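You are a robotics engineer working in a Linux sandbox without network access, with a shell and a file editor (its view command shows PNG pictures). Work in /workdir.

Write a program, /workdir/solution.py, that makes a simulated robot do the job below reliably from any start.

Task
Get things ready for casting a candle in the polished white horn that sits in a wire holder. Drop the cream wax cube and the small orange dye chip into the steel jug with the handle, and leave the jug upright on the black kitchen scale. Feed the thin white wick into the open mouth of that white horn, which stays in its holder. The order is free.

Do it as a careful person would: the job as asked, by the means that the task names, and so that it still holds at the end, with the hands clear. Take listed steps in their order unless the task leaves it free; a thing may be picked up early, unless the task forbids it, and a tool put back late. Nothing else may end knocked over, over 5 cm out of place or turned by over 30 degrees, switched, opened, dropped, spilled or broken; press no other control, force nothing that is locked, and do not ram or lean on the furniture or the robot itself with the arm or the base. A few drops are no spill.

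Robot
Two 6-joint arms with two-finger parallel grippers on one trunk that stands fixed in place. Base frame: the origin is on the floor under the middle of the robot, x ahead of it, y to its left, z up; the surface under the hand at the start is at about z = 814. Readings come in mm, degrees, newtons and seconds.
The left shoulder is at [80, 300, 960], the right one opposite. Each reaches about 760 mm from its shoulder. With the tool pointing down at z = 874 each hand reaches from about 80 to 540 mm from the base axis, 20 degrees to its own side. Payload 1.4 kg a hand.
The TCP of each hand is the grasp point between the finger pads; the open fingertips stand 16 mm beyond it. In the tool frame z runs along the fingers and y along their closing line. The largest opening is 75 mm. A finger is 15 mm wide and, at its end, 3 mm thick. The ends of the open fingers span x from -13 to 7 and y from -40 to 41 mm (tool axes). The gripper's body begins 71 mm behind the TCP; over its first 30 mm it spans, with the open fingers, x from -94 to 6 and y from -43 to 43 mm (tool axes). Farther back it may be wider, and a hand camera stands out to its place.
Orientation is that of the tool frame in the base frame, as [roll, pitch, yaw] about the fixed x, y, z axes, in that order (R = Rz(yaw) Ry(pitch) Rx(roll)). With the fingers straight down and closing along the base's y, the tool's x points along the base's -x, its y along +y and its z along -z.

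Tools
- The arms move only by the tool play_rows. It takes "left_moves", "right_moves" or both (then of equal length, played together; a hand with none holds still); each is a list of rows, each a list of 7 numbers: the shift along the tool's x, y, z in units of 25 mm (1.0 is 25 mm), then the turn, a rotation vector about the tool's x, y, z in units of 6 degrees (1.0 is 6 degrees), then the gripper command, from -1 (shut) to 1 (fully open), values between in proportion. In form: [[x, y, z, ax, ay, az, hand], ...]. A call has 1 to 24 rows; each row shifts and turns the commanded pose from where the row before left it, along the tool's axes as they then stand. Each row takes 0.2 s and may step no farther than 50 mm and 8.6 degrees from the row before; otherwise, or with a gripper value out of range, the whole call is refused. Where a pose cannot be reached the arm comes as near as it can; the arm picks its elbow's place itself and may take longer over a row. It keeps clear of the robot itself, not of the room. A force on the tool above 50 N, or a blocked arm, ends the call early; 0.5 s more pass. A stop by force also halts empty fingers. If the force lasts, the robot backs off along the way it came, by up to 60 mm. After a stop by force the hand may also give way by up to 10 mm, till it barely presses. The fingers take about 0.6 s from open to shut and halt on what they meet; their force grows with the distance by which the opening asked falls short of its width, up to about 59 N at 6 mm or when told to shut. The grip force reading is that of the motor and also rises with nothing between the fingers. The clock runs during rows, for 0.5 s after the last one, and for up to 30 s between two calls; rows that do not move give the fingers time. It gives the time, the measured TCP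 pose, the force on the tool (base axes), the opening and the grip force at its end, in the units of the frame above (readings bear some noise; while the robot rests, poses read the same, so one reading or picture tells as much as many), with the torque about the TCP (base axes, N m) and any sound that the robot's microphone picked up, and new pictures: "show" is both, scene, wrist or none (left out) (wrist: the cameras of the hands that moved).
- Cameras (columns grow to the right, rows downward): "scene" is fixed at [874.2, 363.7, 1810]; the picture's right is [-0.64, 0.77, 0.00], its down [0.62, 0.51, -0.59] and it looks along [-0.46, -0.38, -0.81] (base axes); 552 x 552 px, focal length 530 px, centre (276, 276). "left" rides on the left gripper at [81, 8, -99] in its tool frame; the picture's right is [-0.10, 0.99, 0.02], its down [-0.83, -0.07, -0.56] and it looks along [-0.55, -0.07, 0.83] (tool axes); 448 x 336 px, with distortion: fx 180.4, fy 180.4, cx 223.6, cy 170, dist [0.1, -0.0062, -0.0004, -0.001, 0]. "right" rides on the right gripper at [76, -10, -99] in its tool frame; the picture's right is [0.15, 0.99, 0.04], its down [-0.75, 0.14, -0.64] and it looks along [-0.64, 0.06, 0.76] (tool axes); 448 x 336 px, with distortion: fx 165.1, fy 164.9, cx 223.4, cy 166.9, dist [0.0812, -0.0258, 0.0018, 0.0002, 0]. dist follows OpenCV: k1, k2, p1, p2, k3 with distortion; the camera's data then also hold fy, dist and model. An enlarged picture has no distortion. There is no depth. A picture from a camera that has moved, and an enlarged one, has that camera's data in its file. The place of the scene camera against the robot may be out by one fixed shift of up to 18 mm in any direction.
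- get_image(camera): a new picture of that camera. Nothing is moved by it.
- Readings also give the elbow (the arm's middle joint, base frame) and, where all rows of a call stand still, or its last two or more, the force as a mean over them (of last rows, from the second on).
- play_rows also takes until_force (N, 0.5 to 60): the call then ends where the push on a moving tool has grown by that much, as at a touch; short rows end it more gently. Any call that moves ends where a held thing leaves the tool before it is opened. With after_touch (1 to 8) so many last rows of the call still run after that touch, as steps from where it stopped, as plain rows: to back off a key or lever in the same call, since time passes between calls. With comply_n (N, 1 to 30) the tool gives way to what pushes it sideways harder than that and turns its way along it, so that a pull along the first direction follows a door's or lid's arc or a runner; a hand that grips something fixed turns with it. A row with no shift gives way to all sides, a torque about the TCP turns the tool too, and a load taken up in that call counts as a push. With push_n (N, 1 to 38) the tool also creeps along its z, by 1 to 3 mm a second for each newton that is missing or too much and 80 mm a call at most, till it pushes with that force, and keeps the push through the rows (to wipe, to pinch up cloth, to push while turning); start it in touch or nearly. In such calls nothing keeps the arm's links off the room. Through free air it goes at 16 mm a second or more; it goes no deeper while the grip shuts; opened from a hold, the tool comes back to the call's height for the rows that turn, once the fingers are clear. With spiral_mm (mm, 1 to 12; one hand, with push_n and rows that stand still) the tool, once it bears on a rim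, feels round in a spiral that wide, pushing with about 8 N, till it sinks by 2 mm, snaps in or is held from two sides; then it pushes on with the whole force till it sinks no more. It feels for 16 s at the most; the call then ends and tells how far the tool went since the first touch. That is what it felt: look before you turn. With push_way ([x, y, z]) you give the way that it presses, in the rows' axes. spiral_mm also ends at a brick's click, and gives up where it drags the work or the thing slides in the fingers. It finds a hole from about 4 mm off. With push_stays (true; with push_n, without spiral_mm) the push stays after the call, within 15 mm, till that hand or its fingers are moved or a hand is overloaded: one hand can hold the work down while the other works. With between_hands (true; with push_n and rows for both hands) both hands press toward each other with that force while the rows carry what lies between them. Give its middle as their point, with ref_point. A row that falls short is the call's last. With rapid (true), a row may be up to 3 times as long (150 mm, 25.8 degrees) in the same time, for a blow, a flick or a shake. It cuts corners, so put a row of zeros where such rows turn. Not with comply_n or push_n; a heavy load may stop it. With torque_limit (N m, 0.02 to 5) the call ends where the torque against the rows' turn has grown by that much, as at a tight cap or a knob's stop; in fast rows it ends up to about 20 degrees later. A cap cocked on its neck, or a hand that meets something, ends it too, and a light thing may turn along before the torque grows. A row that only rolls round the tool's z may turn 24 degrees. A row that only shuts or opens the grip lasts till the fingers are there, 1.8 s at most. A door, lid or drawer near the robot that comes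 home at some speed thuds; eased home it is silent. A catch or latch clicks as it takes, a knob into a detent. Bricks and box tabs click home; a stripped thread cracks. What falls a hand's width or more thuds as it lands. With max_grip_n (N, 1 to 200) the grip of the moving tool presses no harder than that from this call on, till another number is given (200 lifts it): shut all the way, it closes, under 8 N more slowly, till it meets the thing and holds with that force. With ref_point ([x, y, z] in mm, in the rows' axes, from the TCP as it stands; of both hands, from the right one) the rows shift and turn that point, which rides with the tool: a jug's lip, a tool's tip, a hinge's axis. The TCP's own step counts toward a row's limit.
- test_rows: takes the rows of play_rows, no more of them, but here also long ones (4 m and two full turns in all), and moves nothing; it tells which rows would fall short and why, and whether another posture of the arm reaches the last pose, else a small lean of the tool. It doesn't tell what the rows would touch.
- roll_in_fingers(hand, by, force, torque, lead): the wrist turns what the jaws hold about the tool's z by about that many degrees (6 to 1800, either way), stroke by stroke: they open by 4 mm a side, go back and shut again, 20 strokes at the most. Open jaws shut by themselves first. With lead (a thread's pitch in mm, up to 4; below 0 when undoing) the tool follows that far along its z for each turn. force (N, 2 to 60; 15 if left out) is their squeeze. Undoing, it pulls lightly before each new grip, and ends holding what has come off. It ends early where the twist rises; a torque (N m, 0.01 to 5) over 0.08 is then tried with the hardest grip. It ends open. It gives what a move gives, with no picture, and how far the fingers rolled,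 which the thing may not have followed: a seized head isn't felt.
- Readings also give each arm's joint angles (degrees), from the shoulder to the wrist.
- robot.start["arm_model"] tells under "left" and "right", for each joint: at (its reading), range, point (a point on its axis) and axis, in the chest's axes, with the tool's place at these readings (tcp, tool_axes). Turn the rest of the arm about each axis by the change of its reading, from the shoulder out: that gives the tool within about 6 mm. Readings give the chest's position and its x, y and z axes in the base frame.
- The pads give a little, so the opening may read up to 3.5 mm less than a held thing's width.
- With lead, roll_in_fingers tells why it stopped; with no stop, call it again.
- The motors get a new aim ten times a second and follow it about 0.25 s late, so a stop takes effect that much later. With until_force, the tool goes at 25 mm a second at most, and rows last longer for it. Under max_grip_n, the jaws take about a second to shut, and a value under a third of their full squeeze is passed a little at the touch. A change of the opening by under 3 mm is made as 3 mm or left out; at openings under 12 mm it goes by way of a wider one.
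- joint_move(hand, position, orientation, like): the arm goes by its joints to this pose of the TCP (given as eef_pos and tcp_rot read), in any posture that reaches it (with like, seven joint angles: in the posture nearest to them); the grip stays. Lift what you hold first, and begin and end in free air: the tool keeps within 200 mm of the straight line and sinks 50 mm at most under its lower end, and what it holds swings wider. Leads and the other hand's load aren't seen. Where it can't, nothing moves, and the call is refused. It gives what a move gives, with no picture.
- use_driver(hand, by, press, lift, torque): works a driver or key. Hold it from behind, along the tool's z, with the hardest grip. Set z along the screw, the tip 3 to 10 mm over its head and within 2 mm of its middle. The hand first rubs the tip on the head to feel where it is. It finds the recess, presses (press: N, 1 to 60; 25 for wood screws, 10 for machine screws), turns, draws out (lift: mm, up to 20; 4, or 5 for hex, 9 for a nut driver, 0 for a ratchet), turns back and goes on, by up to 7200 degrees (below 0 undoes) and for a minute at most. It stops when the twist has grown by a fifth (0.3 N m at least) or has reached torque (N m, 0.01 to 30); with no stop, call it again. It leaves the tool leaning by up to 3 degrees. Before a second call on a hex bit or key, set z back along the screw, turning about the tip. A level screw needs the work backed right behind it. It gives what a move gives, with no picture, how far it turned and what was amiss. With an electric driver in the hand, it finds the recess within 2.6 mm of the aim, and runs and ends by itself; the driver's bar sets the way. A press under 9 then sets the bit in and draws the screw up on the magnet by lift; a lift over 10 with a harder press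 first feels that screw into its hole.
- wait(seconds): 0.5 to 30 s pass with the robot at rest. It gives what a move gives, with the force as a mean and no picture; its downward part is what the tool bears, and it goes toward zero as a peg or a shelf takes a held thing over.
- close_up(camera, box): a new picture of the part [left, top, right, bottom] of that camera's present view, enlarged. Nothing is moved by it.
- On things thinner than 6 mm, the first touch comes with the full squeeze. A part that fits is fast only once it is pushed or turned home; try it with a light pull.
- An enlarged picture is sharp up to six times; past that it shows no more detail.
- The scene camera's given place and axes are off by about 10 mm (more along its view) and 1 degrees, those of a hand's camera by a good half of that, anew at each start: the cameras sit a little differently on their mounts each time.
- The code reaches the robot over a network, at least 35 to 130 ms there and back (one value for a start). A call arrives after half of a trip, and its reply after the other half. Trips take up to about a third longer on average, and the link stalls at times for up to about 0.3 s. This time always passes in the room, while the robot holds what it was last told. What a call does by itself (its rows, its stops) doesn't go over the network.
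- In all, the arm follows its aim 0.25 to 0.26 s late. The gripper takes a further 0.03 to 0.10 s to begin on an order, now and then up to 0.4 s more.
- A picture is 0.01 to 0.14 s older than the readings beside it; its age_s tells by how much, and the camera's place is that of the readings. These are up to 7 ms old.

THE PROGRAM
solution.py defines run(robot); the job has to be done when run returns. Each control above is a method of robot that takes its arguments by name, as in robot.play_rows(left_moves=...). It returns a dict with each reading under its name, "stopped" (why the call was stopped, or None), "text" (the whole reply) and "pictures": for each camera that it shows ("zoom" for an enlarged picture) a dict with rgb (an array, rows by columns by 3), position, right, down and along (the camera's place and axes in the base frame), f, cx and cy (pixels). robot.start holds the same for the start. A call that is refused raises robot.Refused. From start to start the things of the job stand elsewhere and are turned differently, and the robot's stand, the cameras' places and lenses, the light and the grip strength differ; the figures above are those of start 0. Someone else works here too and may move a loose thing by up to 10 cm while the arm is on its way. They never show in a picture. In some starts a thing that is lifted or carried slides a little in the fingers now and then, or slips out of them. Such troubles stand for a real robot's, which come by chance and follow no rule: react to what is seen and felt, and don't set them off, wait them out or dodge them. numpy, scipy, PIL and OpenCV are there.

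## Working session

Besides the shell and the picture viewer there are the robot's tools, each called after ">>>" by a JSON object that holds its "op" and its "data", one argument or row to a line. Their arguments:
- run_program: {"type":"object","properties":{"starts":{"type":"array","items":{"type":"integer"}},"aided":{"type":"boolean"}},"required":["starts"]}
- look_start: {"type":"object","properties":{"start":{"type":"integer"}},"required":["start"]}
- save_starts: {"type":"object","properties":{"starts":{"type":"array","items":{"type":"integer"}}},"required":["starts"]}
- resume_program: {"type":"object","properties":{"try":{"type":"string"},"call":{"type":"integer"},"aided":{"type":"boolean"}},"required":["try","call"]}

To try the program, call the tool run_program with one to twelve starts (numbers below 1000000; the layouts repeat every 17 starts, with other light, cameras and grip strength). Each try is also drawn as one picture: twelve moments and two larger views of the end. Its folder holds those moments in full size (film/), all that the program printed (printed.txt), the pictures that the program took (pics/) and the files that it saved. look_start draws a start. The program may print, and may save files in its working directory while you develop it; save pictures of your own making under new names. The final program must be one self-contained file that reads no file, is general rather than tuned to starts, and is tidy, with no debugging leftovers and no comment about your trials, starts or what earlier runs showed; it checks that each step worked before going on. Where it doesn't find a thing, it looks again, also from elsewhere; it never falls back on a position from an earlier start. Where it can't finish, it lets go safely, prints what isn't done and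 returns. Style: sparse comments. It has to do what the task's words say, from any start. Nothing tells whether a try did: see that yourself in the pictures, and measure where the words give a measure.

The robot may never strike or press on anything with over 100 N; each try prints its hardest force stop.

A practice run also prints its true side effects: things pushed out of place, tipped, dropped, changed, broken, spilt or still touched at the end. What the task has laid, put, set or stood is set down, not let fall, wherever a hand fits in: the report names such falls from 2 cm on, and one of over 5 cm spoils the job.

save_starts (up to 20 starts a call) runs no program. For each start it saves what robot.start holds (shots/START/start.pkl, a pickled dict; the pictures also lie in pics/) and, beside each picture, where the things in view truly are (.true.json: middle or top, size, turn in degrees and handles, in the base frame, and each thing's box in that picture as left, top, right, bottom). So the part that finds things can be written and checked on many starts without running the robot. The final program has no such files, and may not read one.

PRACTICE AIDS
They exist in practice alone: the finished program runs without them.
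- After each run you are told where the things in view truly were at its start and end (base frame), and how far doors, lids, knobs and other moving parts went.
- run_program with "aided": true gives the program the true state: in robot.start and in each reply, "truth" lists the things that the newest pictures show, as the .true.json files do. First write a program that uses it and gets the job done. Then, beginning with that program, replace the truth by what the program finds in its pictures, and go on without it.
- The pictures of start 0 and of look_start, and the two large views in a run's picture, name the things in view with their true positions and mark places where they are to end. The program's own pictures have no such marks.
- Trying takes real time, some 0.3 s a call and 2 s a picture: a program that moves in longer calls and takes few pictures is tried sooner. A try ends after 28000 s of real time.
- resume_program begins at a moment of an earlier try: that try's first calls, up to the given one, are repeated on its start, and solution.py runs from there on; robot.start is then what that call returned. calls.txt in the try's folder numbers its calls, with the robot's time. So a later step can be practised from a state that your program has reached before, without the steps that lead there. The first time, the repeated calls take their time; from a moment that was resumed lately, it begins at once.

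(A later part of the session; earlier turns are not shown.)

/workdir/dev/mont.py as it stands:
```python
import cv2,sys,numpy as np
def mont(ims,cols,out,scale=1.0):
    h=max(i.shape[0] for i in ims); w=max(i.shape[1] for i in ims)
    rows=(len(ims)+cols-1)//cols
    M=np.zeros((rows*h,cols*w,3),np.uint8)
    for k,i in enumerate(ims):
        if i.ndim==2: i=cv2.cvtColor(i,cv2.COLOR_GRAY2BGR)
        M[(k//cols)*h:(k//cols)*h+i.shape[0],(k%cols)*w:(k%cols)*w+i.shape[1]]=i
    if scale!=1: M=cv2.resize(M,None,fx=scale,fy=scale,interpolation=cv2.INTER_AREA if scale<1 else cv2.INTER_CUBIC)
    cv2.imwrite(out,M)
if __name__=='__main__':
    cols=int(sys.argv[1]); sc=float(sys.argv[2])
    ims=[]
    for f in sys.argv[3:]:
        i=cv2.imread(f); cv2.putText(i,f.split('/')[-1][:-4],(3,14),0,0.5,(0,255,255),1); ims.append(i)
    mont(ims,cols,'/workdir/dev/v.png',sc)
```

```bash
cd /workdir && cat src/a_kin.py src/b_view.py
```

```text
import cv2
import numpy as np
from scipy import ndimage
from scipy.optimize import least_squares, minimize
from scipy.spatial.transform import Rotation

HANDS = ("left", "right")
SIDE = {"left": 1.0, "right": -1.0}
OTHER = {"left": "right", "right": "left"}
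UP = np.array([0.0, 0.0, 1.0])
WORK_LOW, WORK_HIGH = (220.0, -680.0), (920.0, 680.0)


# ---------------------------------------------------------------- geometry

def turn(axis, degrees):
    c, s = np.cos(np.radians(degrees)), np.sin(np.radians(degrees))
    i, j = (axis + 1) % 3, (axis + 2) % 3
    R = np.eye(3)
    R[i, i], R[i, j], R[j, i], R[j, j] = c, -s, s, c
    return R


def frame(R, p):
    T = np.eye(4)
    T[:3, :3], T[:3, 3] = R, p
    return T


def inverse(T):
    return frame(T[:3, :3].T, -T[:3, :3].T @ T[:3, 3])


def apply(T, points):
    return np.asarray(points, float) @ T[:3, :3].T + T[:3, 3]


def from_twist(v):
    """Frame from a shift (mm) and a rotation vector (degrees)."""
    return frame(cv2.Rodrigues(np.radians(np.asarray(v[3:], float)))[0], v[:3])


def to_twist(T):
    return np.r_[T[:3, 3], Rotation.from_matrix(T[:3, :3]).as_rotvec(degrees=True)]


def shifted(T, by):
    return frame(T[:3, :3], T[:3, 3] + by)


def norm(v):
    return np.linalg.norm(v, axis=-1)


def unit(v):
    return v / np.maximum(norm(v), 1e-9)[..., None]


def wrap(degrees, period=360.0):
    return (degrees + period / 2) % period - period / 2


def heading(v):
    return float(np.degrees(np.arctan2(v[1], v[0])))


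def level(degrees):
    a = np.radians(degrees)
    return np.stack([np.cos(a), np.sin(a), np.zeros_like(a)], -1)


def tool_axes(yaw, tilt, lean=0.0):
    """Fingers down, swung up by tilt toward the heading yaw; lean tips the closing line."""
    return turn(2, yaw) @ turn(0, lean) @ turn(1, 180.0 - tilt)


# ---------------------------------------------------------------- the arms

UPPER_ARM, FOREARM, FOREARM_BEND, WRIST = 264.0, 252.3, 13.76, 74.0
WRIST_TO_TCP = np.array([44.0, 0.0, 166.3])
JOINT_LOW = np.array([-140.0, -85.0, 16.0, -86.0, -85.0, -116.0])
JOINT_HIGH = np.array([140.0, 115.0, 172.0, 86.0, 85.0, 116.0])


def arm_root(hand):
    return np.array([60.0, 300.0 * SIDE[hand], 960.0])


def joints_of(reply, hand):
    a, s = reply[hand + "_joint angles"], SIDE[hand]
    return np.array([-s * a[0], a[1], a[3], a[4], -s * (a[5] - 90.0), -s * a[6]])


def arm_chain(hand, q):
    """Shoulder, elbow and both wrist points, and the tool's frame."""
    R = turn(2, q[0])
    shoulder = arm_root(hand) + 20.0 * R[:, 0]
    elbow = shoulder + UPPER_ARM * (R @ turn(1, q[1]))[:, 2]
    wrist = elbow + FOREARM * (R @ turn(1, q[1] + q[2] - FOREARM_BEND))[:, 2]
    R = R @ turn(1, q[1] + q[2] + q[3])
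    knuckle = wrist + WRIST * R[:, 2]
    R = R @ turn(0, q[4]) @ turn(2, q[5])
    return np.array([shoulder, elbow, wrist, knuckle]), frame(R, knuckle + R @ WRIST_TO_TCP)


def forward(hand, q):
    return arm_chain(hand, q)[1]


def solve_arm(hand, T, margin=0.0):
    """Joint angles that give the tool's frame T, or None."""
    knuckle = T[:3, 3] - T[:3, :3] @ WRIST_TO_TCP - arm_root(hand)
    swing = heading(knuckle)
    M = turn(2, -swing) @ T[:3, :3]
    pitch = np.degrees(np.arctan2(M[0, 2], M[2, 2])) % 360.0
    side = np.degrees(np.arcsin(np.clip(-M[1, 2], -1, 1)))
    roll = np.degrees(np.arctan2(M[1, 0], M[1, 1]))
    out = np.hypot(*knuckle[:2]) - 20.0 - WRIST * np.sin(np.radians(pitch))
    up = knuckle[2] - WRIST * np.cos(np.radians(pitch))
    c = (out ** 2 + up ** 2 - UPPER_ARM ** 2 - FOREARM ** 2) / (2 * UPPER_ARM * FOREARM)
    if abs(c) > 1:
        return None
    bend = np.arccos(c)
    lift = np.degrees(np.arctan2(out, up) - np.arctan2(FOREARM * np.sin(bend), UPPER_ARM + FOREARM * c))
    elbow = np.degrees(bend) + FOREARM_BEND
    q = np.array([swing, lift, elbow, pitch - lift - elbow, side, roll])
    return q if np.all(q >= JOINT_LOW + margin) and np.all(q <= JOINT_HIGH - margin) else None


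def pose_of(reply, hand):
    R = Rotation.from_euler("xyz", reply[hand + "_tcp_rot"], degrees=True).as_matrix()
    return frame(R, reply[hand + "_eef_pos"])


# Sections of one finger in the tool's axes: z, thickness, lowest x.
FINGER = np.array([[12.5, 1.6, -7.0], [4.5, 3.3, -13.0], [-3.5, 4.7, -19.5], [-11.5, 6.0, -24.0],
                   [-21.5, 9.7, -31.0], [-45.5, 19.9, -48.0], [-55.5, 23.1, -62.0], [-71.0, 23.5, -82.0]])
FINGER_FACE, FINGER_TIP, WIDEST = 7.5, 16.0, 75.0


def gripper_hulls(opening):
    hulls = []
    for s in (1, -1):
        rings = [[(x, s * (opening / 2 + y), z) for x in (FINGER_FACE, back) for y in (0, thick)]
                 for z, thick, back in FINGER]
        hulls += [np.array(a + b) for a, b in zip(rings, rings[1:])]
    wide = max(opening / 2 + 26, 42)
    hulls.append(np.array([(x, y, z) for x in (FINGER_FACE, -94) for y in (-wide, wide) for z in (-64, -125)]))
    return hulls


# ---------------------------------------------------------------- pictures

class View:
    """A picture with its lens; T is the camera's frame in the room."""

    def __init__(self, picture, camera, reply, enlarged=False):
        self.rgb = np.ascontiguousarray(picture["rgb"], np.uint8)
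        self.size = np.array(self.rgb.shape[1::-1])
        self.f = np.array([picture["f"], picture.get("fy") or picture["f"]], float)
        self.c = np.array([picture["cx"], picture["cy"]], float) - 0.5
        dist = picture.get("dist")
        self.dist = np.zeros(5) if dist is None else np.r_[dist, np.zeros(5)][:5]
        axes = np.array([picture["right"], picture["down"], picture["along"]], float).T
        self.given = frame(Rotation.from_matrix(axes).as_matrix(), picture["position"])
        self.T = self.given
        self.camera, self.enlarged = camera, enlarged
        self.joints = {h: joints_of(reply, h) for h in HANDS}
        self.opening = {h: reply[h + "_opening"] for h in HANDS}
        self.free = np.ones(self.rgb.shape[:2], np.uint8)
        self.tone = np.log(cv2.cvtColor(self.rgb, cv2.COLOR_RGB2GRAY).astype(np.float32) + 25.0)

    @property
    def eye(self):
        return self.T[:3, 3]

    def lens(self, local):
        xy = local[..., :2] / np.maximum(local[..., 2:], 1.0)
        if self.dist.any():
            k1, k2, p1, p2, k3 = self.dist
            x, y = xy[..., 0], xy[..., 1]
            r = np.minimum(x * x + y * y, 2.8)
            g = 1 + r * (k1 + r * (k2 + r * k3)) + np.clip(2 * (p1 * y + p2 * x), -0.1, 0.1)
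            xy = np.stack([x * g + p2 * r, y * g + p1 * r], -1)
        return xy * self.f + self.c

    def project(self, points):
        return self.lens((np.asarray(points, float) - self.eye) @ self.T[:3, :3])

    def local_rays(self, uv):
        uv = np.asarray(uv, float)
        ray = np.concatenate([(uv - self.c) / self.f, np.ones(uv.shape[:-1] + (1,))], -1)
        for _ in range(8 if self.dist.any() else 0):
            ray[..., :2] -= 0.9 * (self.lens(ray) - uv) / self.f
        return unit(ray)

    def rays(self, uv):
        return self.local_rays(uv) @ self.T[:3, :3].T

    def on_plane(self, uv, z):
        d = self.rays(uv)
        return self.eye + d * ((z - self.eye[2]) / np.minimum(d[..., 2], -1e-3))[..., None]

    def pixel_mm(self, points):
        return np.maximum((np.asarray(points) - self.eye) @ self.T[:3, 2], 1.0) / self.f[0]

    def sees(self, points):
        return sample(self.free, self.project(points), cv2.INTER_NEAREST) > 0

    def hide(self, local, margin):
        local = local[local[:, 2] > 10]
        if len(local) > 2:
            hull = cv2.convexHull(np.clip(self.lens(local), -9000, 9000).round().astype(np.int32))
            cv2.fillConvexPoly(self.free, hull, 0)
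            cv2.polylines(self.free, [hull], True, 0, int(2 * margin * self.f[0]) + 1)


def sample(image, uv, how=cv2.INTER_LINEAR):
    flat = np.clip(uv, -30000, 30000).reshape(-1, 2).astype(np.float32)
    n = len(flat)
    grid = np.concatenate([flat, np.zeros((256 - n % 256, 2), np.float32)]).reshape(-1, 256, 2)
    out = cv2.remap(image, grid, None, how)
    return out.reshape((-1,) + image.shape[2:])[:n].reshape(uv.shape[:-1] + image.shape[2:])


def blur(image, sigma):
    return cv2.GaussianBlur(image, (0, 0), sigma)


def disc(radius):
    n = 2 * max(int(round(radius)), 1) + 1
    return cv2.getStructuringElement(cv2.MORPH_ELLIPSE, (n, n))


class Grid:
    """A level raster: rows run along x, columns along y."""

    def __init__(self, low, high, step):
        self.low, self.step = np.array(low[:2], float), step
        self.xy = np.stack(np.meshgrid(np.arange(low[0], high[0], step), np.arange(low[1], high[1], step),
                                       indexing="ij"), -1).astype(float)
        self.shape = self.xy.shape[:2]

    def points(self, z):
        return np.dstack([self.xy, np.full(self.shape, z)])

    def place(self, col_row, z):
        xy = self.low + self.step * np.asarray(col_row, float)[..., ::-1]
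        return np.concatenate([xy, np.full(xy.shape[:-1] + (1,), z)], -1)

    def cell(self, points):
        return ((np.asarray(points)[..., :2] - self.low) / self.step)[..., ::-1]

    def lay(self, view, image, z, slope=0.25):
        """The image as it would lie on the plane at z, and where that is seen."""
        points = self.points(z)
        uv = np.clip(view.project(points), -9000, 9000).astype(np.float32)
        seen = cv2.remap(view.free, uv, None, cv2.INTER_NEAREST) > 0
        seen &= view.eye[2] - z > slope * norm(self.xy - view.eye[:2])
        return cv2.remap(image, uv, None, cv2.INTER_LINEAR, borderMode=cv2.BORDER_REPLICATE), seen


def slopes(image, sigma, floor):
    """Gradient with its size evened out, so that faint and strong edges count alike."""
    smooth = blur(image, sigma)
    g = np.dstack([cv2.Sobel(smooth, -1, 1, 0), cv2.Sobel(smooth, -1, 0, 1)]) / 8
    return g / np.sqrt(blur((g * g).sum(2), 3 * sigma) + floor ** 2)[..., None]


def lattice(*axes):
    return np.stack(np.meshgrid(*axes, indexing="ij"), -1).reshape(-1, len(axes))


def span(half, step):
    n = int(round(half / step))
    return np.arange(-n, n + 1) * float(step)


def across(v):
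    return unit(np.stack([-v[..., 1], v[..., 0]], -1))


def like_wood(rgb, wood):
    """Where a picture has the table's colour, in light, sheen or soft shade."""
    c = blur(rgb.astype(np.float32), 0.8)
    grey, tint = c.mean(2), wood - wood.mean()
    c -= grey[..., None]
    share = c @ (tint / (tint @ tint)).astype(np.float32)
    off = np.sqrt(np.maximum((c * c).sum(2) / (tint @ tint) - share ** 2, 0))
    light = grey / wood.mean()
    return ((share > 0.42 * np.clip(light, 0.6, 1.15)) & (share < 1.7) & (off < 0.1 + 0.3 * share)
            & (light > 0.5) & (light < 1.75))
```

```bash
cd /workdir && cat src/c_calib.py
```

```text
# ---------------------------------------------------------------- where the cameras and fingers really are

def joint_axes(hand, q):
    points, T = arm_chain(hand, q)
    R = turn(2, q[0])
    axes = np.array([UP, R[:, 1], R[:, 1], R[:, 1], (R @ turn(1, q[1:4].sum()))[:, 0], T[:3, 2]])
    return axes, np.vstack([arm_root(hand), points, points[3]]), T


def droop(hand, q):
    """Degrees by which the wrist bends under the gripper's weight."""
    axes, pivots, T = joint_axes(hand, q)
    lever = np.cross(pivots[4] + 70 * T[:3, 2] - pivots, -UP)
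    return (axes * lever).sum(1) * np.array([0, 0, 0.0004, 0.0014, 0.0010, 0])


def finger_outline(opening):
    """Points on the fingers' outline, each with a neighbour that has the finger on its left."""
    z = np.r_[np.arange(10.5, -12, -2.0), np.arange(-12, -55, -3.0)]
    points, nexts = [], []
    for s in (1, -1):
        def outer(z):
            return np.c_[z * 0 + FINGER_FACE, s * (opening / 2 + np.interp(-z, -FINGER[:, 0], FINGER[:, 1])), z]

        def inner(z):
            return np.c_[np.interp(-z, -FINGER[:, 0], FINGER[:, 2]), z * 0 + s * opening / 2, z]

        tip = np.tile([FINGER_FACE, s * (opening / 2 + 0.7), FINGER[0, 0]], (8, 1))
        points += [outer(z), inner(z[2:-4]), tip]
        nexts += [outer(z + 0.5 * s), inner(z[2:-4] - 0.5 * s), tip - [0, 1, 0]]
    return np.vstack(points), np.vstack(nexts)


def mount_shift(views, mount):
    """How far a hand's camera sits from its given place, by the outline of the open fingers."""
    points, nexts = finger_outline(views[0].opening[views[0].camera])
    edges = np.mean([slopes(v.tone, 0.9, 0.02) for v in views], 0)

    def project(p):
        return views[0].lens(apply(inverse(mount), p))

    normal, shift = across(project(nexts) - project(points)), np.zeros(3)
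    for half, step, image in ((18, 2, blur(edges, 1.5)), (2.4, 0.6, edges), (0.6, 0.15, edges)):
        tries = shift + lattice(*[span(half, step)] * 3)
        fit = (sample(image, project(points - tries[:, None]), cv2.INTER_CUBIC) * normal).sum((1, 2))
        shift = tries[fit.argmax()]
    return shift


class Stance:
    """The pictures that one camera took from one place."""

    def __init__(self, view, slot):
        self.camera, self.slot, self.views = view.camera, slot, []
        self.q = view.joints.get(view.camera)
        self.T = view.given
        self.sheet = None


class Sheet:
    """The pattern of the table top from one stance, as seen from above."""

    def __init__(self, stance, grid, z, half):
        self.grid, self.z, self.half, self.T = grid, z, half, stance.T
        self.image = np.zeros(grid.shape, np.float32)
        self.blur = np.full(grid.shape, np.inf, np.float32)
        wood = np.zeros(grid.shape, np.float32)
        for view in sorted(stance.views, key=lambda v: v.f[0]):
            tone, seen = grid.lay(view, np.dstack([view.tone, view.wood.astype(np.float32)]), z, 0.38)
            self.image[seen] = np.clip(blur(tone[..., 0], 1.0) - blur(tone[..., 0], 4.0), -0.2, 0.2)[seen]
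            self.blur[seen] = max(170.0 / view.f[0], 0.4)
            wood[seen] = tone[..., 1][seen]
        box = (2 * half + 1,) * 2
        self.usable = cv2.erode(np.isfinite(self.blur).astype(np.uint8), np.ones(box), borderValue=0) > 0
        self.usable &= cv2.blur(wood, box) > 0.55
        corner = cv2.cornerMinEigenVal(self.image, half + 1) * self.usable
        peaks = (corner == cv2.dilate(corner, disc(0.6 * half))) & (corner > 6e-6)
        self.corners = np.argwhere(peaks)[np.argsort(-corner[peaks])][:350]

    def rays(self, cells):
        return unit(apply(inverse(self.T), self.grid.place(cells, self.z)))

    def match(self, other, reach):
        h, found = self.half, []
        for r, c in self.corners[other.usable[tuple(self.corners.T)]][:130]:
            r0, c0 = max(r - reach, h), max(c - reach, h)
            fit = cv2.matchTemplate(other.image[r0 - h:r + h + reach + 1, c0 - h:c + h + reach + 1],
                                    self.image[r - h:r + h + 1, c - h:c + h + 1], cv2.TM_CCOEFF_NORMED)
            _, best, _, (j, i) = cv2.minMaxLoc(fit)
            s = fit[i - 1:i + 2, j - 1:j + 2]
            if best < 0.68 or s.shape != (3, 3) or not other.usable[r0 + i, c0 + j]:
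                continue
            mixed = (s[0, 2] + s[2, 0] - s[0, 0] - s[2, 2]) / 4
            curve = np.array([[2 * best - s[1, 0] - s[1, 2], mixed], [mixed, 2 * best - s[0, 1] - s[2, 1]]])
            if np.linalg.eigvalsh(curve)[0] < 0.015:
                continue
            d = np.linalg.solve(curve, [s[1, 2] - s[1, 0], s[2, 1] - s[0, 1]]) / 2
            if abs(d).max() < 1.2:
                found.append([c, r, c0 + j + d[0], r0 + i + d[1], self.blur[r, c], other.blur[r, c]])
        return np.array(found).reshape(-1, 6)


def plane_terms(eye, points):
    """How points on the table move with the camera and the table's height, and their spread."""
    d = points - eye
    P = np.zeros((len(d), 2, 3))
    P[:, 0, 0] = P[:, 1, 1] = 1
    P[:, :, 2] = -d[:, :2] / d[:, 2:]
    slope = np.concatenate([P, np.radians(np.cross(d[:, None], P)), -P[:, :, 2:]], 2)
    return slope, P @ P.transpose(0, 2, 1) * (d * d).sum(1)[:, None, None]


class Calibration:
    """Joint offsets, camera mounts and the table's height, from the table's pattern in all pictures."""

    BLOCK = {"scene": 1, "left": 7, "right": 19}

    def __init__(self, start):
        self.spread = np.r_[40.0, [15.0] * 3, [1.0] * 3, ([1.2] * 3 + [0.45] * 3 + [1.2, 1.5, 2, 3, 3, 3]) * 2]
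        self.x = np.zeros(len(self.spread))
        self.guess = min(start[h + "_eef_pos"][2] for h in HANDS) - 75.0
        self.stances, self.ties, self.mount, self.wood = [], [], {}, {}
        for hand in HANDS:
            self.mount[hand] = inverse(pose_of(start, hand)) @ View(start["pictures"][hand], hand, start).given
        self.grid = Grid(WORK_LOW, WORK_HIGH, 1.5)

    @property
    def table(self):
        return self.guess + self.x[0]

    def offsets(self, hand, q):
        b = self.BLOCK[hand]
        return self.x[b + 6:b + 12] + droop(hand, q)

    def camera_on_tool(self, hand):
        b = self.BLOCK[hand]
        return from_twist(self.x[b:b + 6]) @ self.mount[hand]

    def add(self, view):
        last = next((s for s in self.stances[::-1] if s.camera == view.camera), None)
        if last is None or (last.q is not None and abs(last.q - view.joints[view.camera]).max() > 0.05):
            last = Stance(view, len(self.x))
            self.stances.append(last)
            self.x, self.spread = np.r_[self.x, np.zeros(6)], np.r_[self.spread, 0.14, 0.07, 0.08, 0.1, 0.2, 0.15]
        last.views.append(view)
        view.stance = last
        self.place(last)
        self.mask(view)

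    def mask(self, view):
        view.free[:] = 1
        for hand in HANDS:
            if hand == view.camera:
                for hull in gripper_hulls(view.opening[hand]):
                    view.hide(apply(inverse(self.camera_on_tool(hand)), hull), 0.012)
                continue
            chain, tool = arm_chain(hand, view.joints[hand] + self.offsets(hand, view.joints[hand]))
            ball = 42 * unit(lattice(*[(-1.0, 0.0, 1.0)] * 3))
            hulls = [np.vstack([a + ball, b + ball]) for a, b in zip(chain, [*chain[1:], apply(tool, [-44, 0, -110])])]
            hulls += [apply(tool, h) for h in gripper_hulls(view.opening[hand]) + [ball / 2 + [88, 0, -110]]]
            for hull in hulls:
                view.hide(apply(inverse(view.T), hull), 0.004)
        spots = Grid((430, -520), (780, 520), 12).points(self.table)
        colours = sample(view.rgb, view.project(spots[view.sees(spots)]), cv2.INTER_NEAREST)
        kind = (view.camera, view.enlarged)
        if len(colours) > 400 or (kind not in self.wood and len(colours)):
            vivid = np.ptp(colours.astype(float), axis=1) / (colours.max(1) + 20.0)
            self.wood[kind] = np.median(colours[vivid >= np.percentile(vivid, 35)], 0)
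        view.wood_colour = self.wood.get(kind, next(iter(self.wood.values()), np.array([120.0, 85.0, 70.0])))
        view.wood = like_wood(view.rgb, view.wood_colour)

    def place(self, stance):
        """Sets a stance's frame and notes how that follows the unknowns."""
        b = self.BLOCK[stance.camera]
        if stance.q is None:
            pivot = stance.T = stance.views[0].given @ from_twist(self.x[b:b + 6])
        else:
            q = stance.q + self.offsets(stance.camera, stance.q) + self.x[stance.slot:stance.slot + 6]
            axes, pivots, pivot = joint_axes(stance.camera, q)
            stance.T = pivot @ self.camera_on_tool(stance.camera)
        R, eye = pivot[:3, :3], stance.T[:3, 3]
        stance.columns = np.r_[0, b:b + 6]
        slope = np.block([[R, np.radians(np.cross(R.T, eye - pivot[:3, 3])).T], [0 * R, R]])
        if stance.q is not None:
            by_joint = np.vstack([np.radians(np.cross(axes, eye - pivots)).T, axes.T])
            slope = np.hstack([slope, by_joint, by_joint])
            stance.columns = np.r_[0, b:b + 12, stance.slot:stance.slot + 6]
        stance.slope = np.zeros((7, len(stance.columns)))
        stance.slope[:6, 1:], stance.slope[6, 0] = slope, 1
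        for view in stance.views:
            view.T = stance.T

    def tie(self, a, b, reach):
        m = a.sheet.match(b.sheet, reach)
        if len(m) >= 5 and reach > 8:
            _, kept = cv2.estimateAffine2D(m[:, :2].copy(), m[:, 2:4].copy(), ransacReprojThreshold=2.5)
            m = m[:0] if kept is None else m[kept.ravel() > 0]
        if len(m) >= 5:
            self.ties.append((a, b, a.sheet.rays(m[:, :2]), b.sheet.rays(m[:, 2:4]), m[:, 4:, None, None] ** 2))

    def adjust(self, noises):
        support = 0.0
        for noise in noises:
            H = np.diag(self.spread ** -2.0)
            for hand in HANDS:
                axes, pivots, T = joint_axes(hand, np.array([-25.0 * SIDE[hand], 40, 70, 55, 0, 0]))
                J, b = np.radians(np.cross(axes, T[:3, 3] - pivots)) / 7.0, self.BLOCK[hand] + 6
                H[b:b + 6, b:b + 6] += J @ J.T
            g, support = H @ self.x, 0.0
            for a, b, rays_a, rays_b, blurs in self.ties:
                hits = []
                for s, rays in ((a, rays_a), (b, rays_b)):
                    d = rays @ s.T[:3, :3].T
                    hits.append(s.T[:3, 3] + d * (self.table - s.T[2, 3]) / np.minimum(d[:, 2:], -0.05))
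                (Ja, Ca), (Jb, Cb) = (plane_terms(s.T[:3, 3], np.mean(hits, 0)) for s in (a, b))
                W = np.linalg.inv((Ca * blurs[:, 0] + Cb * blurs[:, 1]) * (noise / 1000) ** 2)
                r = (hits[0] - hits[1])[:, :2]
                trust = (1 + np.einsum("ni,nij,nj->n", r, W, r) / 3) ** -2
                support += trust.sum()
                J = np.concatenate([Ja @ a.slope, -Jb @ b.slope], 2)
                JW = J.transpose(0, 2, 1) @ (W * 0.3 * trust[:, None, None])
                columns = np.r_[a.columns, b.columns]
                np.add.at(H, np.ix_(columns, columns), np.tensordot(JW, J, ((0, 2), (0, 1))))
                np.add.at(g, columns, np.einsum("nij,nj->i", JW, r))
            self.x = self.x - np.linalg.solve(H, g)
            for stance in self.stances:
                self.place(stance)
        return support

    def tie_all(self, grid, half, reach):
        self.ties = []
        for k, stance in enumerate(self.stances):
            stance.sheet = Sheet(stance, grid, self.table, half)
            for earlier in self.stances[:k]:
                self.tie(stance, earlier, reach)

    def restart(self, x):
        self.x = x
        for stance in self.stances:
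            self.place(stance)

    def solve(self):
        views = [v for s in self.stances for v in s.views]
        for hand in HANDS:
            whole = [v for v in views if v.camera == hand and not v.enlarged]
            self.mount[hand] = shifted(self.mount[hand], mount_shift(whole, self.mount[hand]))
        self.restart(self.x)
        for view in views:
            self.mask(view)
        self.tie_all(Grid(WORK_LOW, WORK_HIGH, 3.5), 10, 30)
        tries = []
        for height in (-50, -25, 0, 25, 50):
            self.restart(np.r_[height, np.zeros(len(self.x) - 1)])
            tries.append((self.adjust((60, 40, 25, 15, 10, 7, 5, 4, 4)), self.x))
        self.restart(max(tries, key=lambda t: t[0])[1])
        self.tie_all(Grid(WORK_LOW, WORK_HIGH, 2.5), 10, 8)
        self.adjust((12, 8, 6, 4, 3, 3))
        for view in views:
            self.mask(view)
        self.tie_all(self.grid, 11, 4)
        return self.adjust((3, 2, 1.5, 1.5, 1.2, 1.2, 1.2, 1.2))

    def register(self, view):
        """Ties a later picture to the earlier ones."""
        stance = view.stance
        stance.sheet = Sheet(stance, self.grid, self.table, 11)
        self.ties = [t for t in self.ties if t[0] is not stance]
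        others = [s for s in self.stances if s.sheet and s is not stance]
        for other in others[:11] + others[11:][-3:]:
            self.tie(stance, other, 7)
        self.adjust((10, 5, 2.5, 1.5, 1.2, 1.2))
```

```bash
cd /workdir && cat dev/aided1.py dev/lib.py dev/t10.py
```

```text
import pickle, time
np.set_printoptions(precision=1,suppress=True,linewidth=200)
LOGF=open('log.txt','w')
def log(*a): print(*a,file=LOGF,flush=True)

class Rig:
    def __init__(s, robot):
        s.robot=robot; s.now=robot.start
        s.aim={h:solve_arm(h,pose_of(s.now,h),-5) for h in HANDS}; s.grip={h:1.0 for h in HANDS}; s.log=[]; s.T={}
        for c,p in robot.start['pictures'].items(): s.keep(p,c,None,'start',robot.start)
    def keep(s,p,cam,box,tag,r):
        for t in r.get('truth',[]): s.T[t['name']]=t
        p=dict(p); p.update(cam=cam,box=box,tag=tag,truth=dict(s.T),now={k:v for k,v in s.now.items() if k not in('pictures','truth')})
        s.log.append(p)
    def tool(s,h): return pose_of(s.now,h)
    def follow(s,paths,speed=35,**kw):
        n=1;dense={}
        for h,Q in paths.items():
            Q=np.array([s.aim[h]]+list(Q)); t=np.linspace(0,len(Q)-1,8*len(Q)-7)
            D=np.array([np.interp(t,np.arange(len(Q)),c) for c in Q.T]).T
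            P=[forward(h,q) for q in D]; d=np.array([to_twist(inverse(a)@b) for a,b in zip(P,P[1:])])
            cost=np.r_[0,np.cumsum(np.maximum(norm(d[:,:3]),norm(d[:,3:])*5)+1e-9)]
            dense[h]=(cost/cost[-1],D); n=max(n,int(np.ceil(cost[-1]/speed)))
        w=np.r_[.3,.7,np.ones(n-2),.7,.3] if n>2 else np.ones(n)
        at=np.r_[0,np.cumsum(w)]/w.sum(); rows={}
        for h,(c,D) in dense.items():
            P=[forward(h,q) for q in np.array([np.interp(at,c,x) for x in D.T]).T]
            rows[h]=[[*map(float,to_twist(inverse(a)@b)/[25,25,25,6,6,6]),s.grip[h]] for a,b in zip(P,P[1:])]
            s.aim[h]=D[-1]
        for i in range(0,len(w),24):
            s.now=s.robot.play_rows(**{h+'_moves':r[i:i+24] for h,r in rows.items()},**kw)
            extra=[l for l in s.now['text'].split('\n') if not l.startswith(('left_','right_','chest','time_s','left joints','right joints'))]
            if extra: log('   !!',s.now['stopped'],extra)
            if s.now['stopped']:
                for h in paths: s.aim[h]=solve_arm(h,s.tool(h),-5)
                return False
        return True
    def line(s,h,T,speed=15,**kw):
        A=forward(h,s.aim[h]); d=to_twist(inverse(A)@T)
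        return s.follow({h:[solve_arm(h,A@from_twist(d*t),-2) for t in np.linspace(0,1,6)[1:]]},speed,**kw)
    def settle(s,h,T,n=3):
        for i in range(n):
            e=T[:3,3]-s.tool(h)[:3,3]; log('     settle',e)
            if norm(e)<1.3: return
            s.line(h,shifted(forward(h,s.aim[h]),e*0.9))
        log('     settled',T[:3,3]-s.tool(h)[:3,3])
    def jaws(s,h,mm,**kw):
        s.grip[h]=mm/37.5-1; s.follow({h:[s.aim[h]]},**kw); s.say(h,'jaws %d'%mm)
    def say(s,h,tag):
        log(tag,s.now['time_s'],h,'pos',s.tool(h)[:3,3],'lag',s.tool(h)[:3,3]-forward(h,s.aim[h])[:3,3],'F',s.now[h+'_ft_force'],'open',s.now[h+'_opening'],s.now[h+'_finger_force'])
    def snap(s,cam,box=None,tag=''):
        r=s.robot.close_up(camera=cam,box=box) if box else s.robot.get_image(camera=cam)
        s.keep(r['pictures']['zoom' if box else cam],cam,box,tag,r)
    def zoom(s,cam,X,radius,tag):
        v=View(s.robot.start['pictures'][cam],cam,s.robot.start)
        if cam!='scene': v.T=s.tool(cam)@inverse(pose_of(s.robot.start,cam))@v.T
        uv=v.project(X); hh=np.clip(radius/v.pixel_mm(X),v.size[1]/12,v.size[1]/2)*v.size/v.size[1]
        uv=np.clip(uv,hh,v.size-hh)
        s.snap(cam,[int(round(a)) for a in (*(uv-hh),*(uv+hh))],tag)
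    def show(s,*names):
        for n in names: t=s.T[n]; log('   T',n,t['centre'],t['yaw'],t['tilt'],t['foot_top_z'],t['size'])

def perch(hand,swing,tilt,r,yaw):
    s=SIDE[hand]
    for z in range(1250,900,-5):
        q=solve_arm(hand,frame(tool_axes(s*yaw,tilt),(arm_root(hand)+r*level(s*swing))*[1,1,0]+z*UP))
        if q is not None: return q
STANCES=[(10,32,300,-30),(-20,20,280,-5),(-55,26,340,-10)]
def home(h): return perch(h,5,30,290,5)
def azim(h,p): return heading(np.array(p)-arm_root(h))
def near(p): return min(HANDS,key=lambda h:norm(np.array(p)-arm_root(h)))

def survey(g):
    g.follow({h:[solve_arm(h,frame(tool_axes(0,4),g.tool(h)[:3,3]+[0,0,45])),solve_arm(h,frame(tool_axes(0,16),g.tool(h)[:3,3]+[0,0,125]))] for h in HANDS})
    for k in range(3):
        g.follow({'left':[perch('left',*STANCES[k])],'right':[perch('right',*STANCES[2-k])]})
        for h in HANDS:
            g.snap(h,tag='survey')
            g.snap(h,[0,0,240,180],tag='surveyL'); g.snap(h,[208,0,448,180],tag='surveyR')
    g.follow({h:[home(h)] for h in HANDS})
    g.snap('scene',tag='survey'); g.zoom('scene',[520,-40,860],400,'surveyZ')
    for h in HANDS: g.snap(h,tag='home')

def wick(g):
    w=g.T['tabbed wick']; H=g.T['polished horn']
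    mouth=np.array(H['centre'])+level(H['yaw'])*(-H['size'][0]/2+H['size'][1]/2); mouth[2]=H['foot_top_z'][1]
    for c in ('scene',)+HANDS: g.zoom(c,mouth-40*UP,90,'horn'); g.zoom(c,w['centre'],80,'wick')
    h=near(mouth); P=np.array([*w['centre'][:2],w['foot_top_z'][1]-16]); L=w['size'][2]-16
    R=tool_axes(azim(h,P),58); G=frame(R,P-R[:,2]*5)
    g.grip[h]=0.2
    g.follow({h:[solve_arm(h,shifted(G,-90*R[:,2]+90*UP)),solve_arm(h,shifted(G,-70*R[:,2]+20*UP))]})
    g.snap(h,tag='wick_pre'); g.zoom(h,w['centre'],70,'wick_pre'); g.show('tabbed wick')
    w=g.T['tabbed wick']; P=np.array([*w['centre'][:2],w['foot_top_z'][1]-16]); G=frame(R,P-R[:,2]*5)
    g.line(h,shifted(G,-35*R[:,2])); g.snap(h,tag='wick_pre2'); g.show('tabbed wick')
    g.line(h,G); g.settle(h,G); g.snap(h,tag='wick_at'); g.show('tabbed wick')
    g.jaws(h,0); g.snap(h,tag='wick_shut'); g.show('tabbed wick')
    g.line(h,shifted(G,60*UP)); g.say(h,'lift')
    yaw=azim(h,mouth)
    def hold(tab,lean):
        R=tool_axes(yaw,58+lean); d=tool_axes(yaw,lean)[:,2]
        return frame(R,tab-d*L-R[:,2]*5)
    lean=next(a for a in range(15,60,3) if solve_arm(h,hold(mouth+20*UP,a),3) is not None); log('lean',lean)
    E=hold(mouth+20*UP,lean)
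    g.follow({h:[solve_arm(h,shifted(G,100*UP-80*level(yaw))),solve_arm(h,shifted(E,-80*level(yaw))),solve_arm(h,E)]},25); g.settle(h,E); g.say(h,'over')
    for c in ('scene',)+HANDS: g.zoom(c,mouth+40*UP,90,'over')
    g.snap(h,tag='over'); g.show('tabbed wick')
    g.line(h,hold(mouth-10*UP,lean),8)
    l2=next(a for a in range(15,60,2) if solve_arm(h,hold(mouth-5*level(yaw)+tool_axes(yaw,a)[:,2]*(L-20),a),1) is not None); log('lean',l2)
    g.line(h,hold(mouth-5*level(yaw)+tool_axes(yaw,l2)[:,2]*(L-20),l2),8); g.say(h,'in')
    for c in ('scene',OTHER[h]): g.zoom(c,mouth,90,'in')
    g.show('tabbed wick')
    g.jaws(h,25)
    g.line(h,shifted(forward(h,g.aim[h]),25*UP-70*level(yaw)))
    for c in ('scene',OTHER[h]): g.zoom(c,mouth,60,'out')
    g.show('tabbed wick','polished horn')
    g.follow({h:[home(h)]})

def jug_of(g):
    J=g.T['big wax jug']; c=np.array(J['centre'])-level(J['yaw'])*(J['size'][0]-J['size'][1])/2; c[2]=J['foot_top_z'][1]
    return c,J['yaw'],J['size'][2]

def bit(g,name):
    for attempt in range(3):
        t=g.T[name]; P=np.array(t['centre']); rim=jug_of(g)[0]
        for c in ('scene',)+HANDS: g.zoom(c,P,60,name)
        h=near(rim)
        if norm(P-arm_root(h))>610: log('skip',name); return
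        yaw=azim(h,P)+wrap(t['yaw']-azim(h,P),90)
        def G(tilt):
            R=tool_axes(yaw,tilt); T=frame(R,P-R[:,2]*8); T[2,3]+=t['foot_top_z'][0]+(2 if name=='dye chip' else 6)-apply(T,[7,0,16])[2]; return T
        tilt=next((a for a in range(5,38,3) if all(solve_arm(h,shifted(G(a),z*UP),2) is not None for z in(0,110))),None)
        if tilt is None: log('skip',name); return
        T=G(tilt); g.grip[h]=(t['size'][0]+24)/37.5-1; log(name,h,'tilt',tilt)
        g.follow({h:[perch(h,SIDE[h]*azim(h,P),30,340,SIDE[h]*azim(h,P)),solve_arm(h,shifted(T,110*UP))]})
        g.snap(h,tag=name+'_pre'); g.zoom(h,P,50,name+'_pre'); g.show(name)
        g.line(h,shifted(T,35*UP)); g.snap(h,tag=name+'_pre2'); g.zoom(h,P,40,name+'_pre2'); g.show(name)
        if norm(P-g.T[name]['centre'])>3: log('MOVED'); g.line(h,shifted(T,110*UP)); continue
        g.settle(h,shifted(T,35*UP),1); g.line(h,shifted(forward(h,g.aim[h]),-35*UP),10); g.settle(h,T,2); g.zoom(h,P,40,name+'_at'); g.say(h,'at')
        g.jaws(h,0,max_grip_n=20); g.line(h,shifted(T,110*UP)); g.say(h,'lift'); g.zoom(h,g.tool(h)[:3,3],40,name+'_held'); g.show(name)
        def D(tilt):
            R=tool_axes(azim(h,rim),tilt); return frame(R,rim-R[:,2]*8-3*UP)
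        tilt=next(a for a in range(15,80,3) if all(solve_arm(h,shifted(D(a),z*UP),2) is not None for z in(0,70)))
        g.follow({h:[perch(h,SIDE[h]*azim(h,P),30,420,SIDE[h]*azim(h,P)),solve_arm(h,shifted(D(tilt),70*UP))]}); g.say(h,'overjug')
        g.snap(h,tag='overjug'); g.zoom(h,rim,80,'overjug'); g.show(name,'big wax jug')
        if g.now[h+'_opening']<5: log('LOST'); continue
        rim=jug_of(g)[0]; g.line(h,shifted(D(tilt),30*UP))
        g.line(h,D(tilt)); g.jaws(h,t['size'][0]+12); g.line(h,shifted(D(tilt),70*UP)); g.zoom(h,rim,80,'dropped'); g.show(name,'big wax jug')
        g.follow({h:[home(h)]}); DONE.append((name,)); return

def jug(g):
    rim,hy,height=jug_of(g); pan=np.array(g.T['kitchen scale pan']['top']); r=38*height/126
    for c in ('scene',)+HANDS: g.zoom(c,rim-40*UP,110,'jug'); g.zoom(c,pan,130,'scale')
    best=[]
    for h in HANDS:
        for dy in range(-50,51,10):
            for side in(1,-1):
                yaw=azim(h,rim)+dy; a=yaw+90*side
                if not 55<abs(wrap(a-hy))<125: continue
                for tilt in range(15,70,5):
                    R=tool_axes(yaw,tilt,side*LEAN); G=frame(R,rim+r*level(a)-R[:,2]*6-8*UP)
                    y2=azim(h,pan); R2=tool_axes(y2,tilt,side*LEAN); D=frame(R2,pan+height*UP+r*level(y2+90*side)-R2[:,2]*6-8*UP)
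                    if all(solve_arm(h,shifted(T,z*UP),3) is not None for T in(G,D) for z in(0,60)):
                        best.append((tilt+abs(dy)*.2,h,G,D,tilt)); break
    _,h,G,D,tilt=min(best,key=lambda b:b[0]); log('jug',h,tilt)
    g.grip[h]=34/37.5-1
    g.follow({h:[perch(h,SIDE[h]*azim(h,rim),35,340,SIDE[h]*azim(h,rim)),solve_arm(h,shifted(G,60*UP))]})
    g.snap(h,tag='jug_pre'); g.zoom(h,rim,80,'jug_pre'); g.show('big wax jug')
    if norm(jug_of(g)[0]-rim)>4: log('MOVED'); return jug(g)
    g.line(h,G,10); g.settle(h,G); g.snap(h,tag='jug_at'); g.show('big wax jug'); g.jaws(h,0,max_grip_n=200); g.zoom('scene',rim-40*UP,130,'jug_shut'); g.show('big wax jug')
    g.line(h,shifted(G,20*UP),8); g.say(h,'lift20'); g.snap(h,tag='jug_lift'); g.show('big wax jug')
    g.line(h,shifted(G,55*UP),8); g.say(h,'lift55'); log('qlag',joints_of(g.now,h)-g.aim[h],g.aim[h]); g.zoom('scene',rim,130,'jug_lift'); g.show('big wax jug')
    g.line(h,shifted(D,45*UP),15); g.say(h,'carried'); log('qlag',joints_of(g.now,h)-g.aim[h],g.aim[h]); g.zoom('scene',pan+80*UP,130,'jug_carried'); g.snap(h,tag='jug_carried'); g.show('big wax jug')
    for z in(20,12,6,0,-6):
        g.line(h,shifted(D,z*UP),5); g.say(h,'down%d'%z)
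    g.jaws(h,30); g.line(h,shifted(D,60*UP),10); g.snap(h,tag='jug_left'); g.show('big wax jug')
    g.follow({h:[perch(h,SIDE[h]*azim(h,pan),35,340,SIDE[h]*azim(h,pan)),home(h)]})
    for c in ('scene',)+HANDS: g.zoom(c,pan+70*UP,130,'end')
LEAN=0; DONE=[]
def run(robot):
    g=Rig(robot)
    try:
        survey(g)
        for f,a in [(wick,()),(bit,('wax cube',)),(bit,('dye chip',)),(jug,()),(bit,('wax cube',)),(bit,('dye chip',))]:
            if a and norm(np.array(g.T[a[0]]['centre'][:2])-jug_of(g)[0][:2])<45 or a in DONE: continue
            try: f(g,*a)
            except Exception as e:
                log('ERR',f.__name__,repr(e))
                for h in HANDS:
                    q=solve_arm(h,shifted(forward(h,g.aim[h]),50*UP))
                    g.follow({h:([] if q is None else [q])+[home(h)]})
    finally:
        pickle.dump(g.log,open('log.pkl','wb'))
import os
os.environ['OPENBLAS_NUM_THREADS']='1'
import glob,pickle,sys,time,itertools
for _f in sorted(glob.glob('/workdir/src/*.py')): exec(compile(open(_f).read(),_f,'exec'))
sys.path.insert(0,'/workdir/dev')
from mont import mont
cv2.setNumThreads(1)
np.set_printoptions(precision=1,suppress=True,linewidth=220)
def runs(pats): return [r for p in pats for r in sorted(glob.glob('/workdir/runs/'+p),key=lambda s:(s.split('_start')[0],int(s.split('start')[-1])))]
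def load(run): return pickle.load(open(run+'/log.pkl','rb'))
def mkview(p):
    v=View(p,p['cam'],p['now'],bool(p['box'])); v.tag=p['tag']; v.truth=p.get('truth'); return v
def bgr(v): return v.rgb[...,::-1].copy()
def dots(im,uv,c=(0,255,0),r=1):
    for u in np.reshape(uv,(-1,2)): cv2.circle(im,tuple(np.clip(u*8,-9e4,9e4).round().astype(int)),int(r*8),c,-1,cv2.LINE_AA,3)
def upright(v,im): return cv2.resize(im,(336,336),interpolation=cv2.INTER_AREA) if v.camera=='scene' else im[::-1,::-1].copy()
exec(open('/workdir/dev/lib.py').read())
def chip_err(v,cal):
    t=v.truth['dye chip']; P=np.array(t['centre']); P[2]+=cal.table-t['foot_top_z'][0]
    if not v.sees(P): return None
    G=Grid(P-25,P+25,.5); o,s=G.lay(v,v.rgb,P[2]); o=o.astype(float); r=(o[...,0]-o[...,1])/(o.sum(2)+60)
    m=r>(r.max()+np.median(r))/2
    if r.max()-np.median(r)<0.08: return None
    xy=G.xy[m]; return (xy.min(0)+xy.max(0))/2-P[:2]
for run in runs(sys.argv[1:]):
    L=load(run); st=dict(L[0]['now'],pictures={p['cam']:p for p in L[:3]})
    t0=time.time(); cal=Calibration(st); V=[mkview(p) for p in L[:25]]
    for v in V: cal.add(v)
    sup=cal.solve(); t1=time.time()
    zt=L[24]['truth']['wax cube']['foot_top_z'][0]
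    E=np.array([e for v in V[3:] if v.enlarged and (e:=chip_err(v,cal)) is not None])
    print(run[-7:],f'{t1-t0:.0f}s sup {sup:.0f} dz {cal.table-zt:.1f} chip',np.median(E,0),'sc',cal.x[1:7],'L',cal.x[13:19],'R',cal.x[25:31],'mnt',cal.x[7:10],cal.x[19:22])
    pickle.dump((cal,V),open(run+'/cal.pkl','wb'))
    o=''
    for p in L:
        if p['tag'] in('dye chip_pre','dye chip_pre2'):
            v=mkview(p); cal.add(v)
            if v.enlarged:
                e=chip_err(v,cal); T0=v.T; cal.register(v); o+=f" {e}->{chip_err(v,cal)} moved {v.eye-T0[:3,3]} n {sum(len(t[2]) for t in cal.ties if t[0] is v.stance)}"
    print('     ',o,f'{time.time()-t1:.1f}s')
```

```bash
cd /workdir && time python dev/t10.py '004_*' '005_*' 2>&1 | cut -c1-260
```

```text
_start7 4s sup 697 dz -1.5 chip [ 4.  16.8] sc [34.6 -8.4 13.7  0.1 -2.4 -1. ] L [ 1.5  1.3 -1.8  2.9 -1.4  2.1] R [ 1.1 -0.1 -0.2 -4.1 -2.8 -2.7] mnt [-0.6  0.2  1.3] [-0.2 -0.2 -0.7]
       [ 4.8 15. ]->[ 3.8 16.2] moved [ 0.   1.3 -0.6] n 179 [ 2.2 15.2]->[ 4.2 15.5] moved [0.6 0.5 0.9] n 152 0.7s
start13 5s sup 602 dz -3.1 chip [14.5 -8. ] sc [-16.2  26.5  -6.2  -0.2   1.4   1. ] L [-1.3  0.5 -0.9 -3.9 -0.5 -0.4] R [-1.6  0.9 -0.9 -0.8 -1.3 -4.1] mnt [ 0.1 -0.8 -0.8] [-0.6 -0.4  1.1]
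       [ 15. -10.]->[14.8 -9.2] moved [-0.3 -0.5 -0.8] n 181 [14.8 -9.5]->[14.2 -9.2] moved [-0.4 -0.2 -0.4] n 119 0.7s
_start0 4s sup 727 dz 1.4 chip [2.8 0.1] sc [-9.5  7.   6.  -0.1 -0.5 -0.4] L [-0.1 -0.  -0.3 -0.5 -0.5 -0.6] R [-1.1  0.4 -0.9  0.5 -3.  -1.2] mnt [-0.3  0.1  0. ] [ 0.4 -0.5 -0.1]
       [ 2.8 -2.2]->[ 2.5 -0.8] moved [-1.   0.6 -0.4] n 240 [ 2.  -2.2]->[ 2.5 -0.8] moved [0.2 0.7 0.1] n 149 0.6s
_start1 4s sup 549 dz 2.6 chip [-6.5  8.8] sc [14.7  2.3 21.4 -1.3 -0.6 -0.7] L [ 1.9  0.8 -1.2  5.2  1.4  1.3] R [ 1.4  0.6 -1.4  0.8  0.4 -4. ] mnt [-0.7  0.7  1. ] [ 0.1 -0.5 -1. ]
       [0.  3.8]->[-1.5  7.2] moved [ 0.3  2.2 -0.9] n 127 None->None moved [-0.1  0.5  0.1] n 0 [1.5 5.8]->[0.5 8.2] moved [-0.7  1.4  0.4] n 163 None->None moved [-0.  0.  0.] n 0 [1.5 7.8]->[0.2 8.8] moved [-0.5  0.5  0.1] n 121 None->None moved [-0.  0. -0
_start2 4s sup 416 dz -2.3 chip [ 5.8 -7.8] sc [-4.  -6.9  7.2  0.2  1.   0.6] L [-1.2 -0.5  0.7 -4.   0.5 -1.8] R [-2.5  0.6 -0.4  1.6 -2.8  2.5] mnt [ 0.8  0.3 -0.9] [ 0.4 -0.6  0.6]
       [ 8.8 -9.8]->[ 5.2 -9.5] moved [-2.1 -0.7 -0.8] n 135 [  7.2 -10. ]->[  5.5 -10. ] moved [-1.2 -0.3 -0.4] n 90 0.7s
_start3 4s sup 778 dz -1.1 chip [10.5 17.8] sc [41.6 -1.7 14.8  0.4 -1.6 -2.2] L [ 2.2  0.9 -1.   2.5 -2.   0.7] R [ 2.6 -0.8  0.7 -6.1 -0.3  2.5] mnt [-0.2  0.2  1.1] [ 0.5  0.2 -1.1]
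       [11. 13.]->[11.5 16.2] moved [ 0.3  2.4 -0.6] n 109 [10.2 14. ]->None moved [0.7 1.7 0.2] n 103 0.6s
_start4 4s sup 467 dz -1.9 chip [ -1.5 -16.2] sc [-30.3   0.9  -1.    0.2   2.    1.8] L [-2.1  0.6 -1.4 -2.   0.5 -0.1] R [-2.4  1.4 -1.4  4.8  1.2 -2.5] mnt [ 0.4 -0.4 -1.4] [-0.5  0.2  1.6]
       [  0.2 -16.8]->[ -2.5 -16.8] moved [-0.9 -1.2 -1.9] n 112 [  1.  -17.8]->[ -1.5 -17. ] moved [-0.4  0.4 -1.2] n 57 0.6s
_start5 4s sup 631 dz -1.7 chip [-12.6   9.6] sc [17.9 -6.6  3.4  0.6 -1.2 -0.3] L [ 1.3  0.9 -0.1  4.2 -1.  -2. ] R [ 0.4  0.3 -0.2 -0.3 -1.6  3.1] mnt [-0.2 -0.2  0.1] [ 0.5 -0.3 -0.3]
       [-14.2   9.5]->[-12.8   9.8] moved [0.3 0.4 2.1] n 473 [-15.2   9.5]->[-12.5  10.5] moved [1.4 1.1 1.5] n 197 0.8s
_start6 4s sup 498 dz -2.0 chip [13.  -8.4] sc [ -9.   20.2 -14.6   0.3   1.    0.9] L [-1.5  1.  -1.8 -2.4 -1.9  0.4] R [-0.4  0.7 -1.  -0.6  1.6 -1.8] mnt [-0.3 -1.2 -0.2] [-0.7  0.8  0.1]
       [ 9.2 -7.5]->[11.8 -5. ] moved [ 1.4  1.6 -0.1] n 75 [12. -8.]->[11.8 -7.8] moved [ 0.2 -0.5 -0.3] n 97 0.5s
_start8 4s sup 410 dz -3.5 chip [-0.8  3.8] sc [16.6 10.6 -3.9 -0.1  0.1 -0.7] L [ 1.   0.8 -0.9  3.2 -0.   1.5] R [ 0.2  0.8 -1.2  1.3 -0.6 -4.9] mnt [-1.   0.1  0.6] [-0.4  0.2 -0. ]
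       [1.2 2.2]->[-1.5  2. ] moved [-0.8 -1.6 -1.1] n 86 [ 1.  -1.5]->[-0.5  0.5] moved [ 0.8  0.3 -1.2] n 56 0.6s
_start9 3s sup 284 dz 0.9 chip [ 3.9 -0.2] sc [0. 0. 0. 0. 0. 0.] L [ 0.2 -0.2 -0.1 -1.7  2.2  4. ] R [-0.8  0.4 -0.8  0.3 -1.6 -0.1] mnt [-0.  -0.2 -0.2] [-0.   0.2 -0. ]
       [2.8 1.2]->[ 2.5 -0.2] moved [-0.6 -1.4  0.3] n 90 [1.5 0.2]->[ 2.  -0.2] moved [ 0.  -0.6  0.6] n 49 0.5s
start10 4s sup 511 dz -2.9 chip [10. -1.] sc [-12.1  21.6  -3.    0.7   1.6   0.4] L [-0.2  0.1 -0.1 -2.7 -0.8 -0.4] R [-1.1  0.1  0.1 -1.8 -1.6  0. ] mnt [-0.4 -1.  -0.5] [-0.6 -0.1  0.8]
       [12.  -1.5]->[10.2 -1.8] moved [-1.  -0.8 -0.3] n 200 [12.  -2.5]->[10.5 -2.2] moved [-0.8 -0.1 -0.7] n 109 0.6s
start11 4s sup 635 dz 2.0 chip [-7.  -0.8] sc [-8.6 -7.8 16.3  0.7  0.  -0.9] L [ 0.7  0.2 -0.   1.6  1.8 -1.1] R [-0.1 -0.2  0.1  1.2  0.   3.1] mnt [ 0.2 -0.1 -0.3] [ 0.3 -0.2 -0.2]
       [ -8.2 -11. ]->[-7.5 -8.8] moved [-0.5  0.6  0.6] n 210 None->None moved [0.2 0.5 0. ] n 53 0.7s
start15 4s sup 864 dz 0.3 chip [4.  3.4] sc [18.6  1.2  3.9 -0.6 -0.5  0.2] L [ 0.8  1.  -1.6  2.  -0.3  0.4] R [ 0.6  1.1 -2.   0.3  0.7 -0.2] mnt [-0.4  0.3  0.5] [ 0.3 -0.4 -0.3]
       [4.  2.8]->[2.5 3.8] moved [-0.6 -0.3 -1.1] n 321 [4. 3.]->[2.8 3.5] moved [-0.2  0.3 -0.8] n 141 0.7s
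real	1m10.968s
user	1m7.450s
sys	0m3.278s
```

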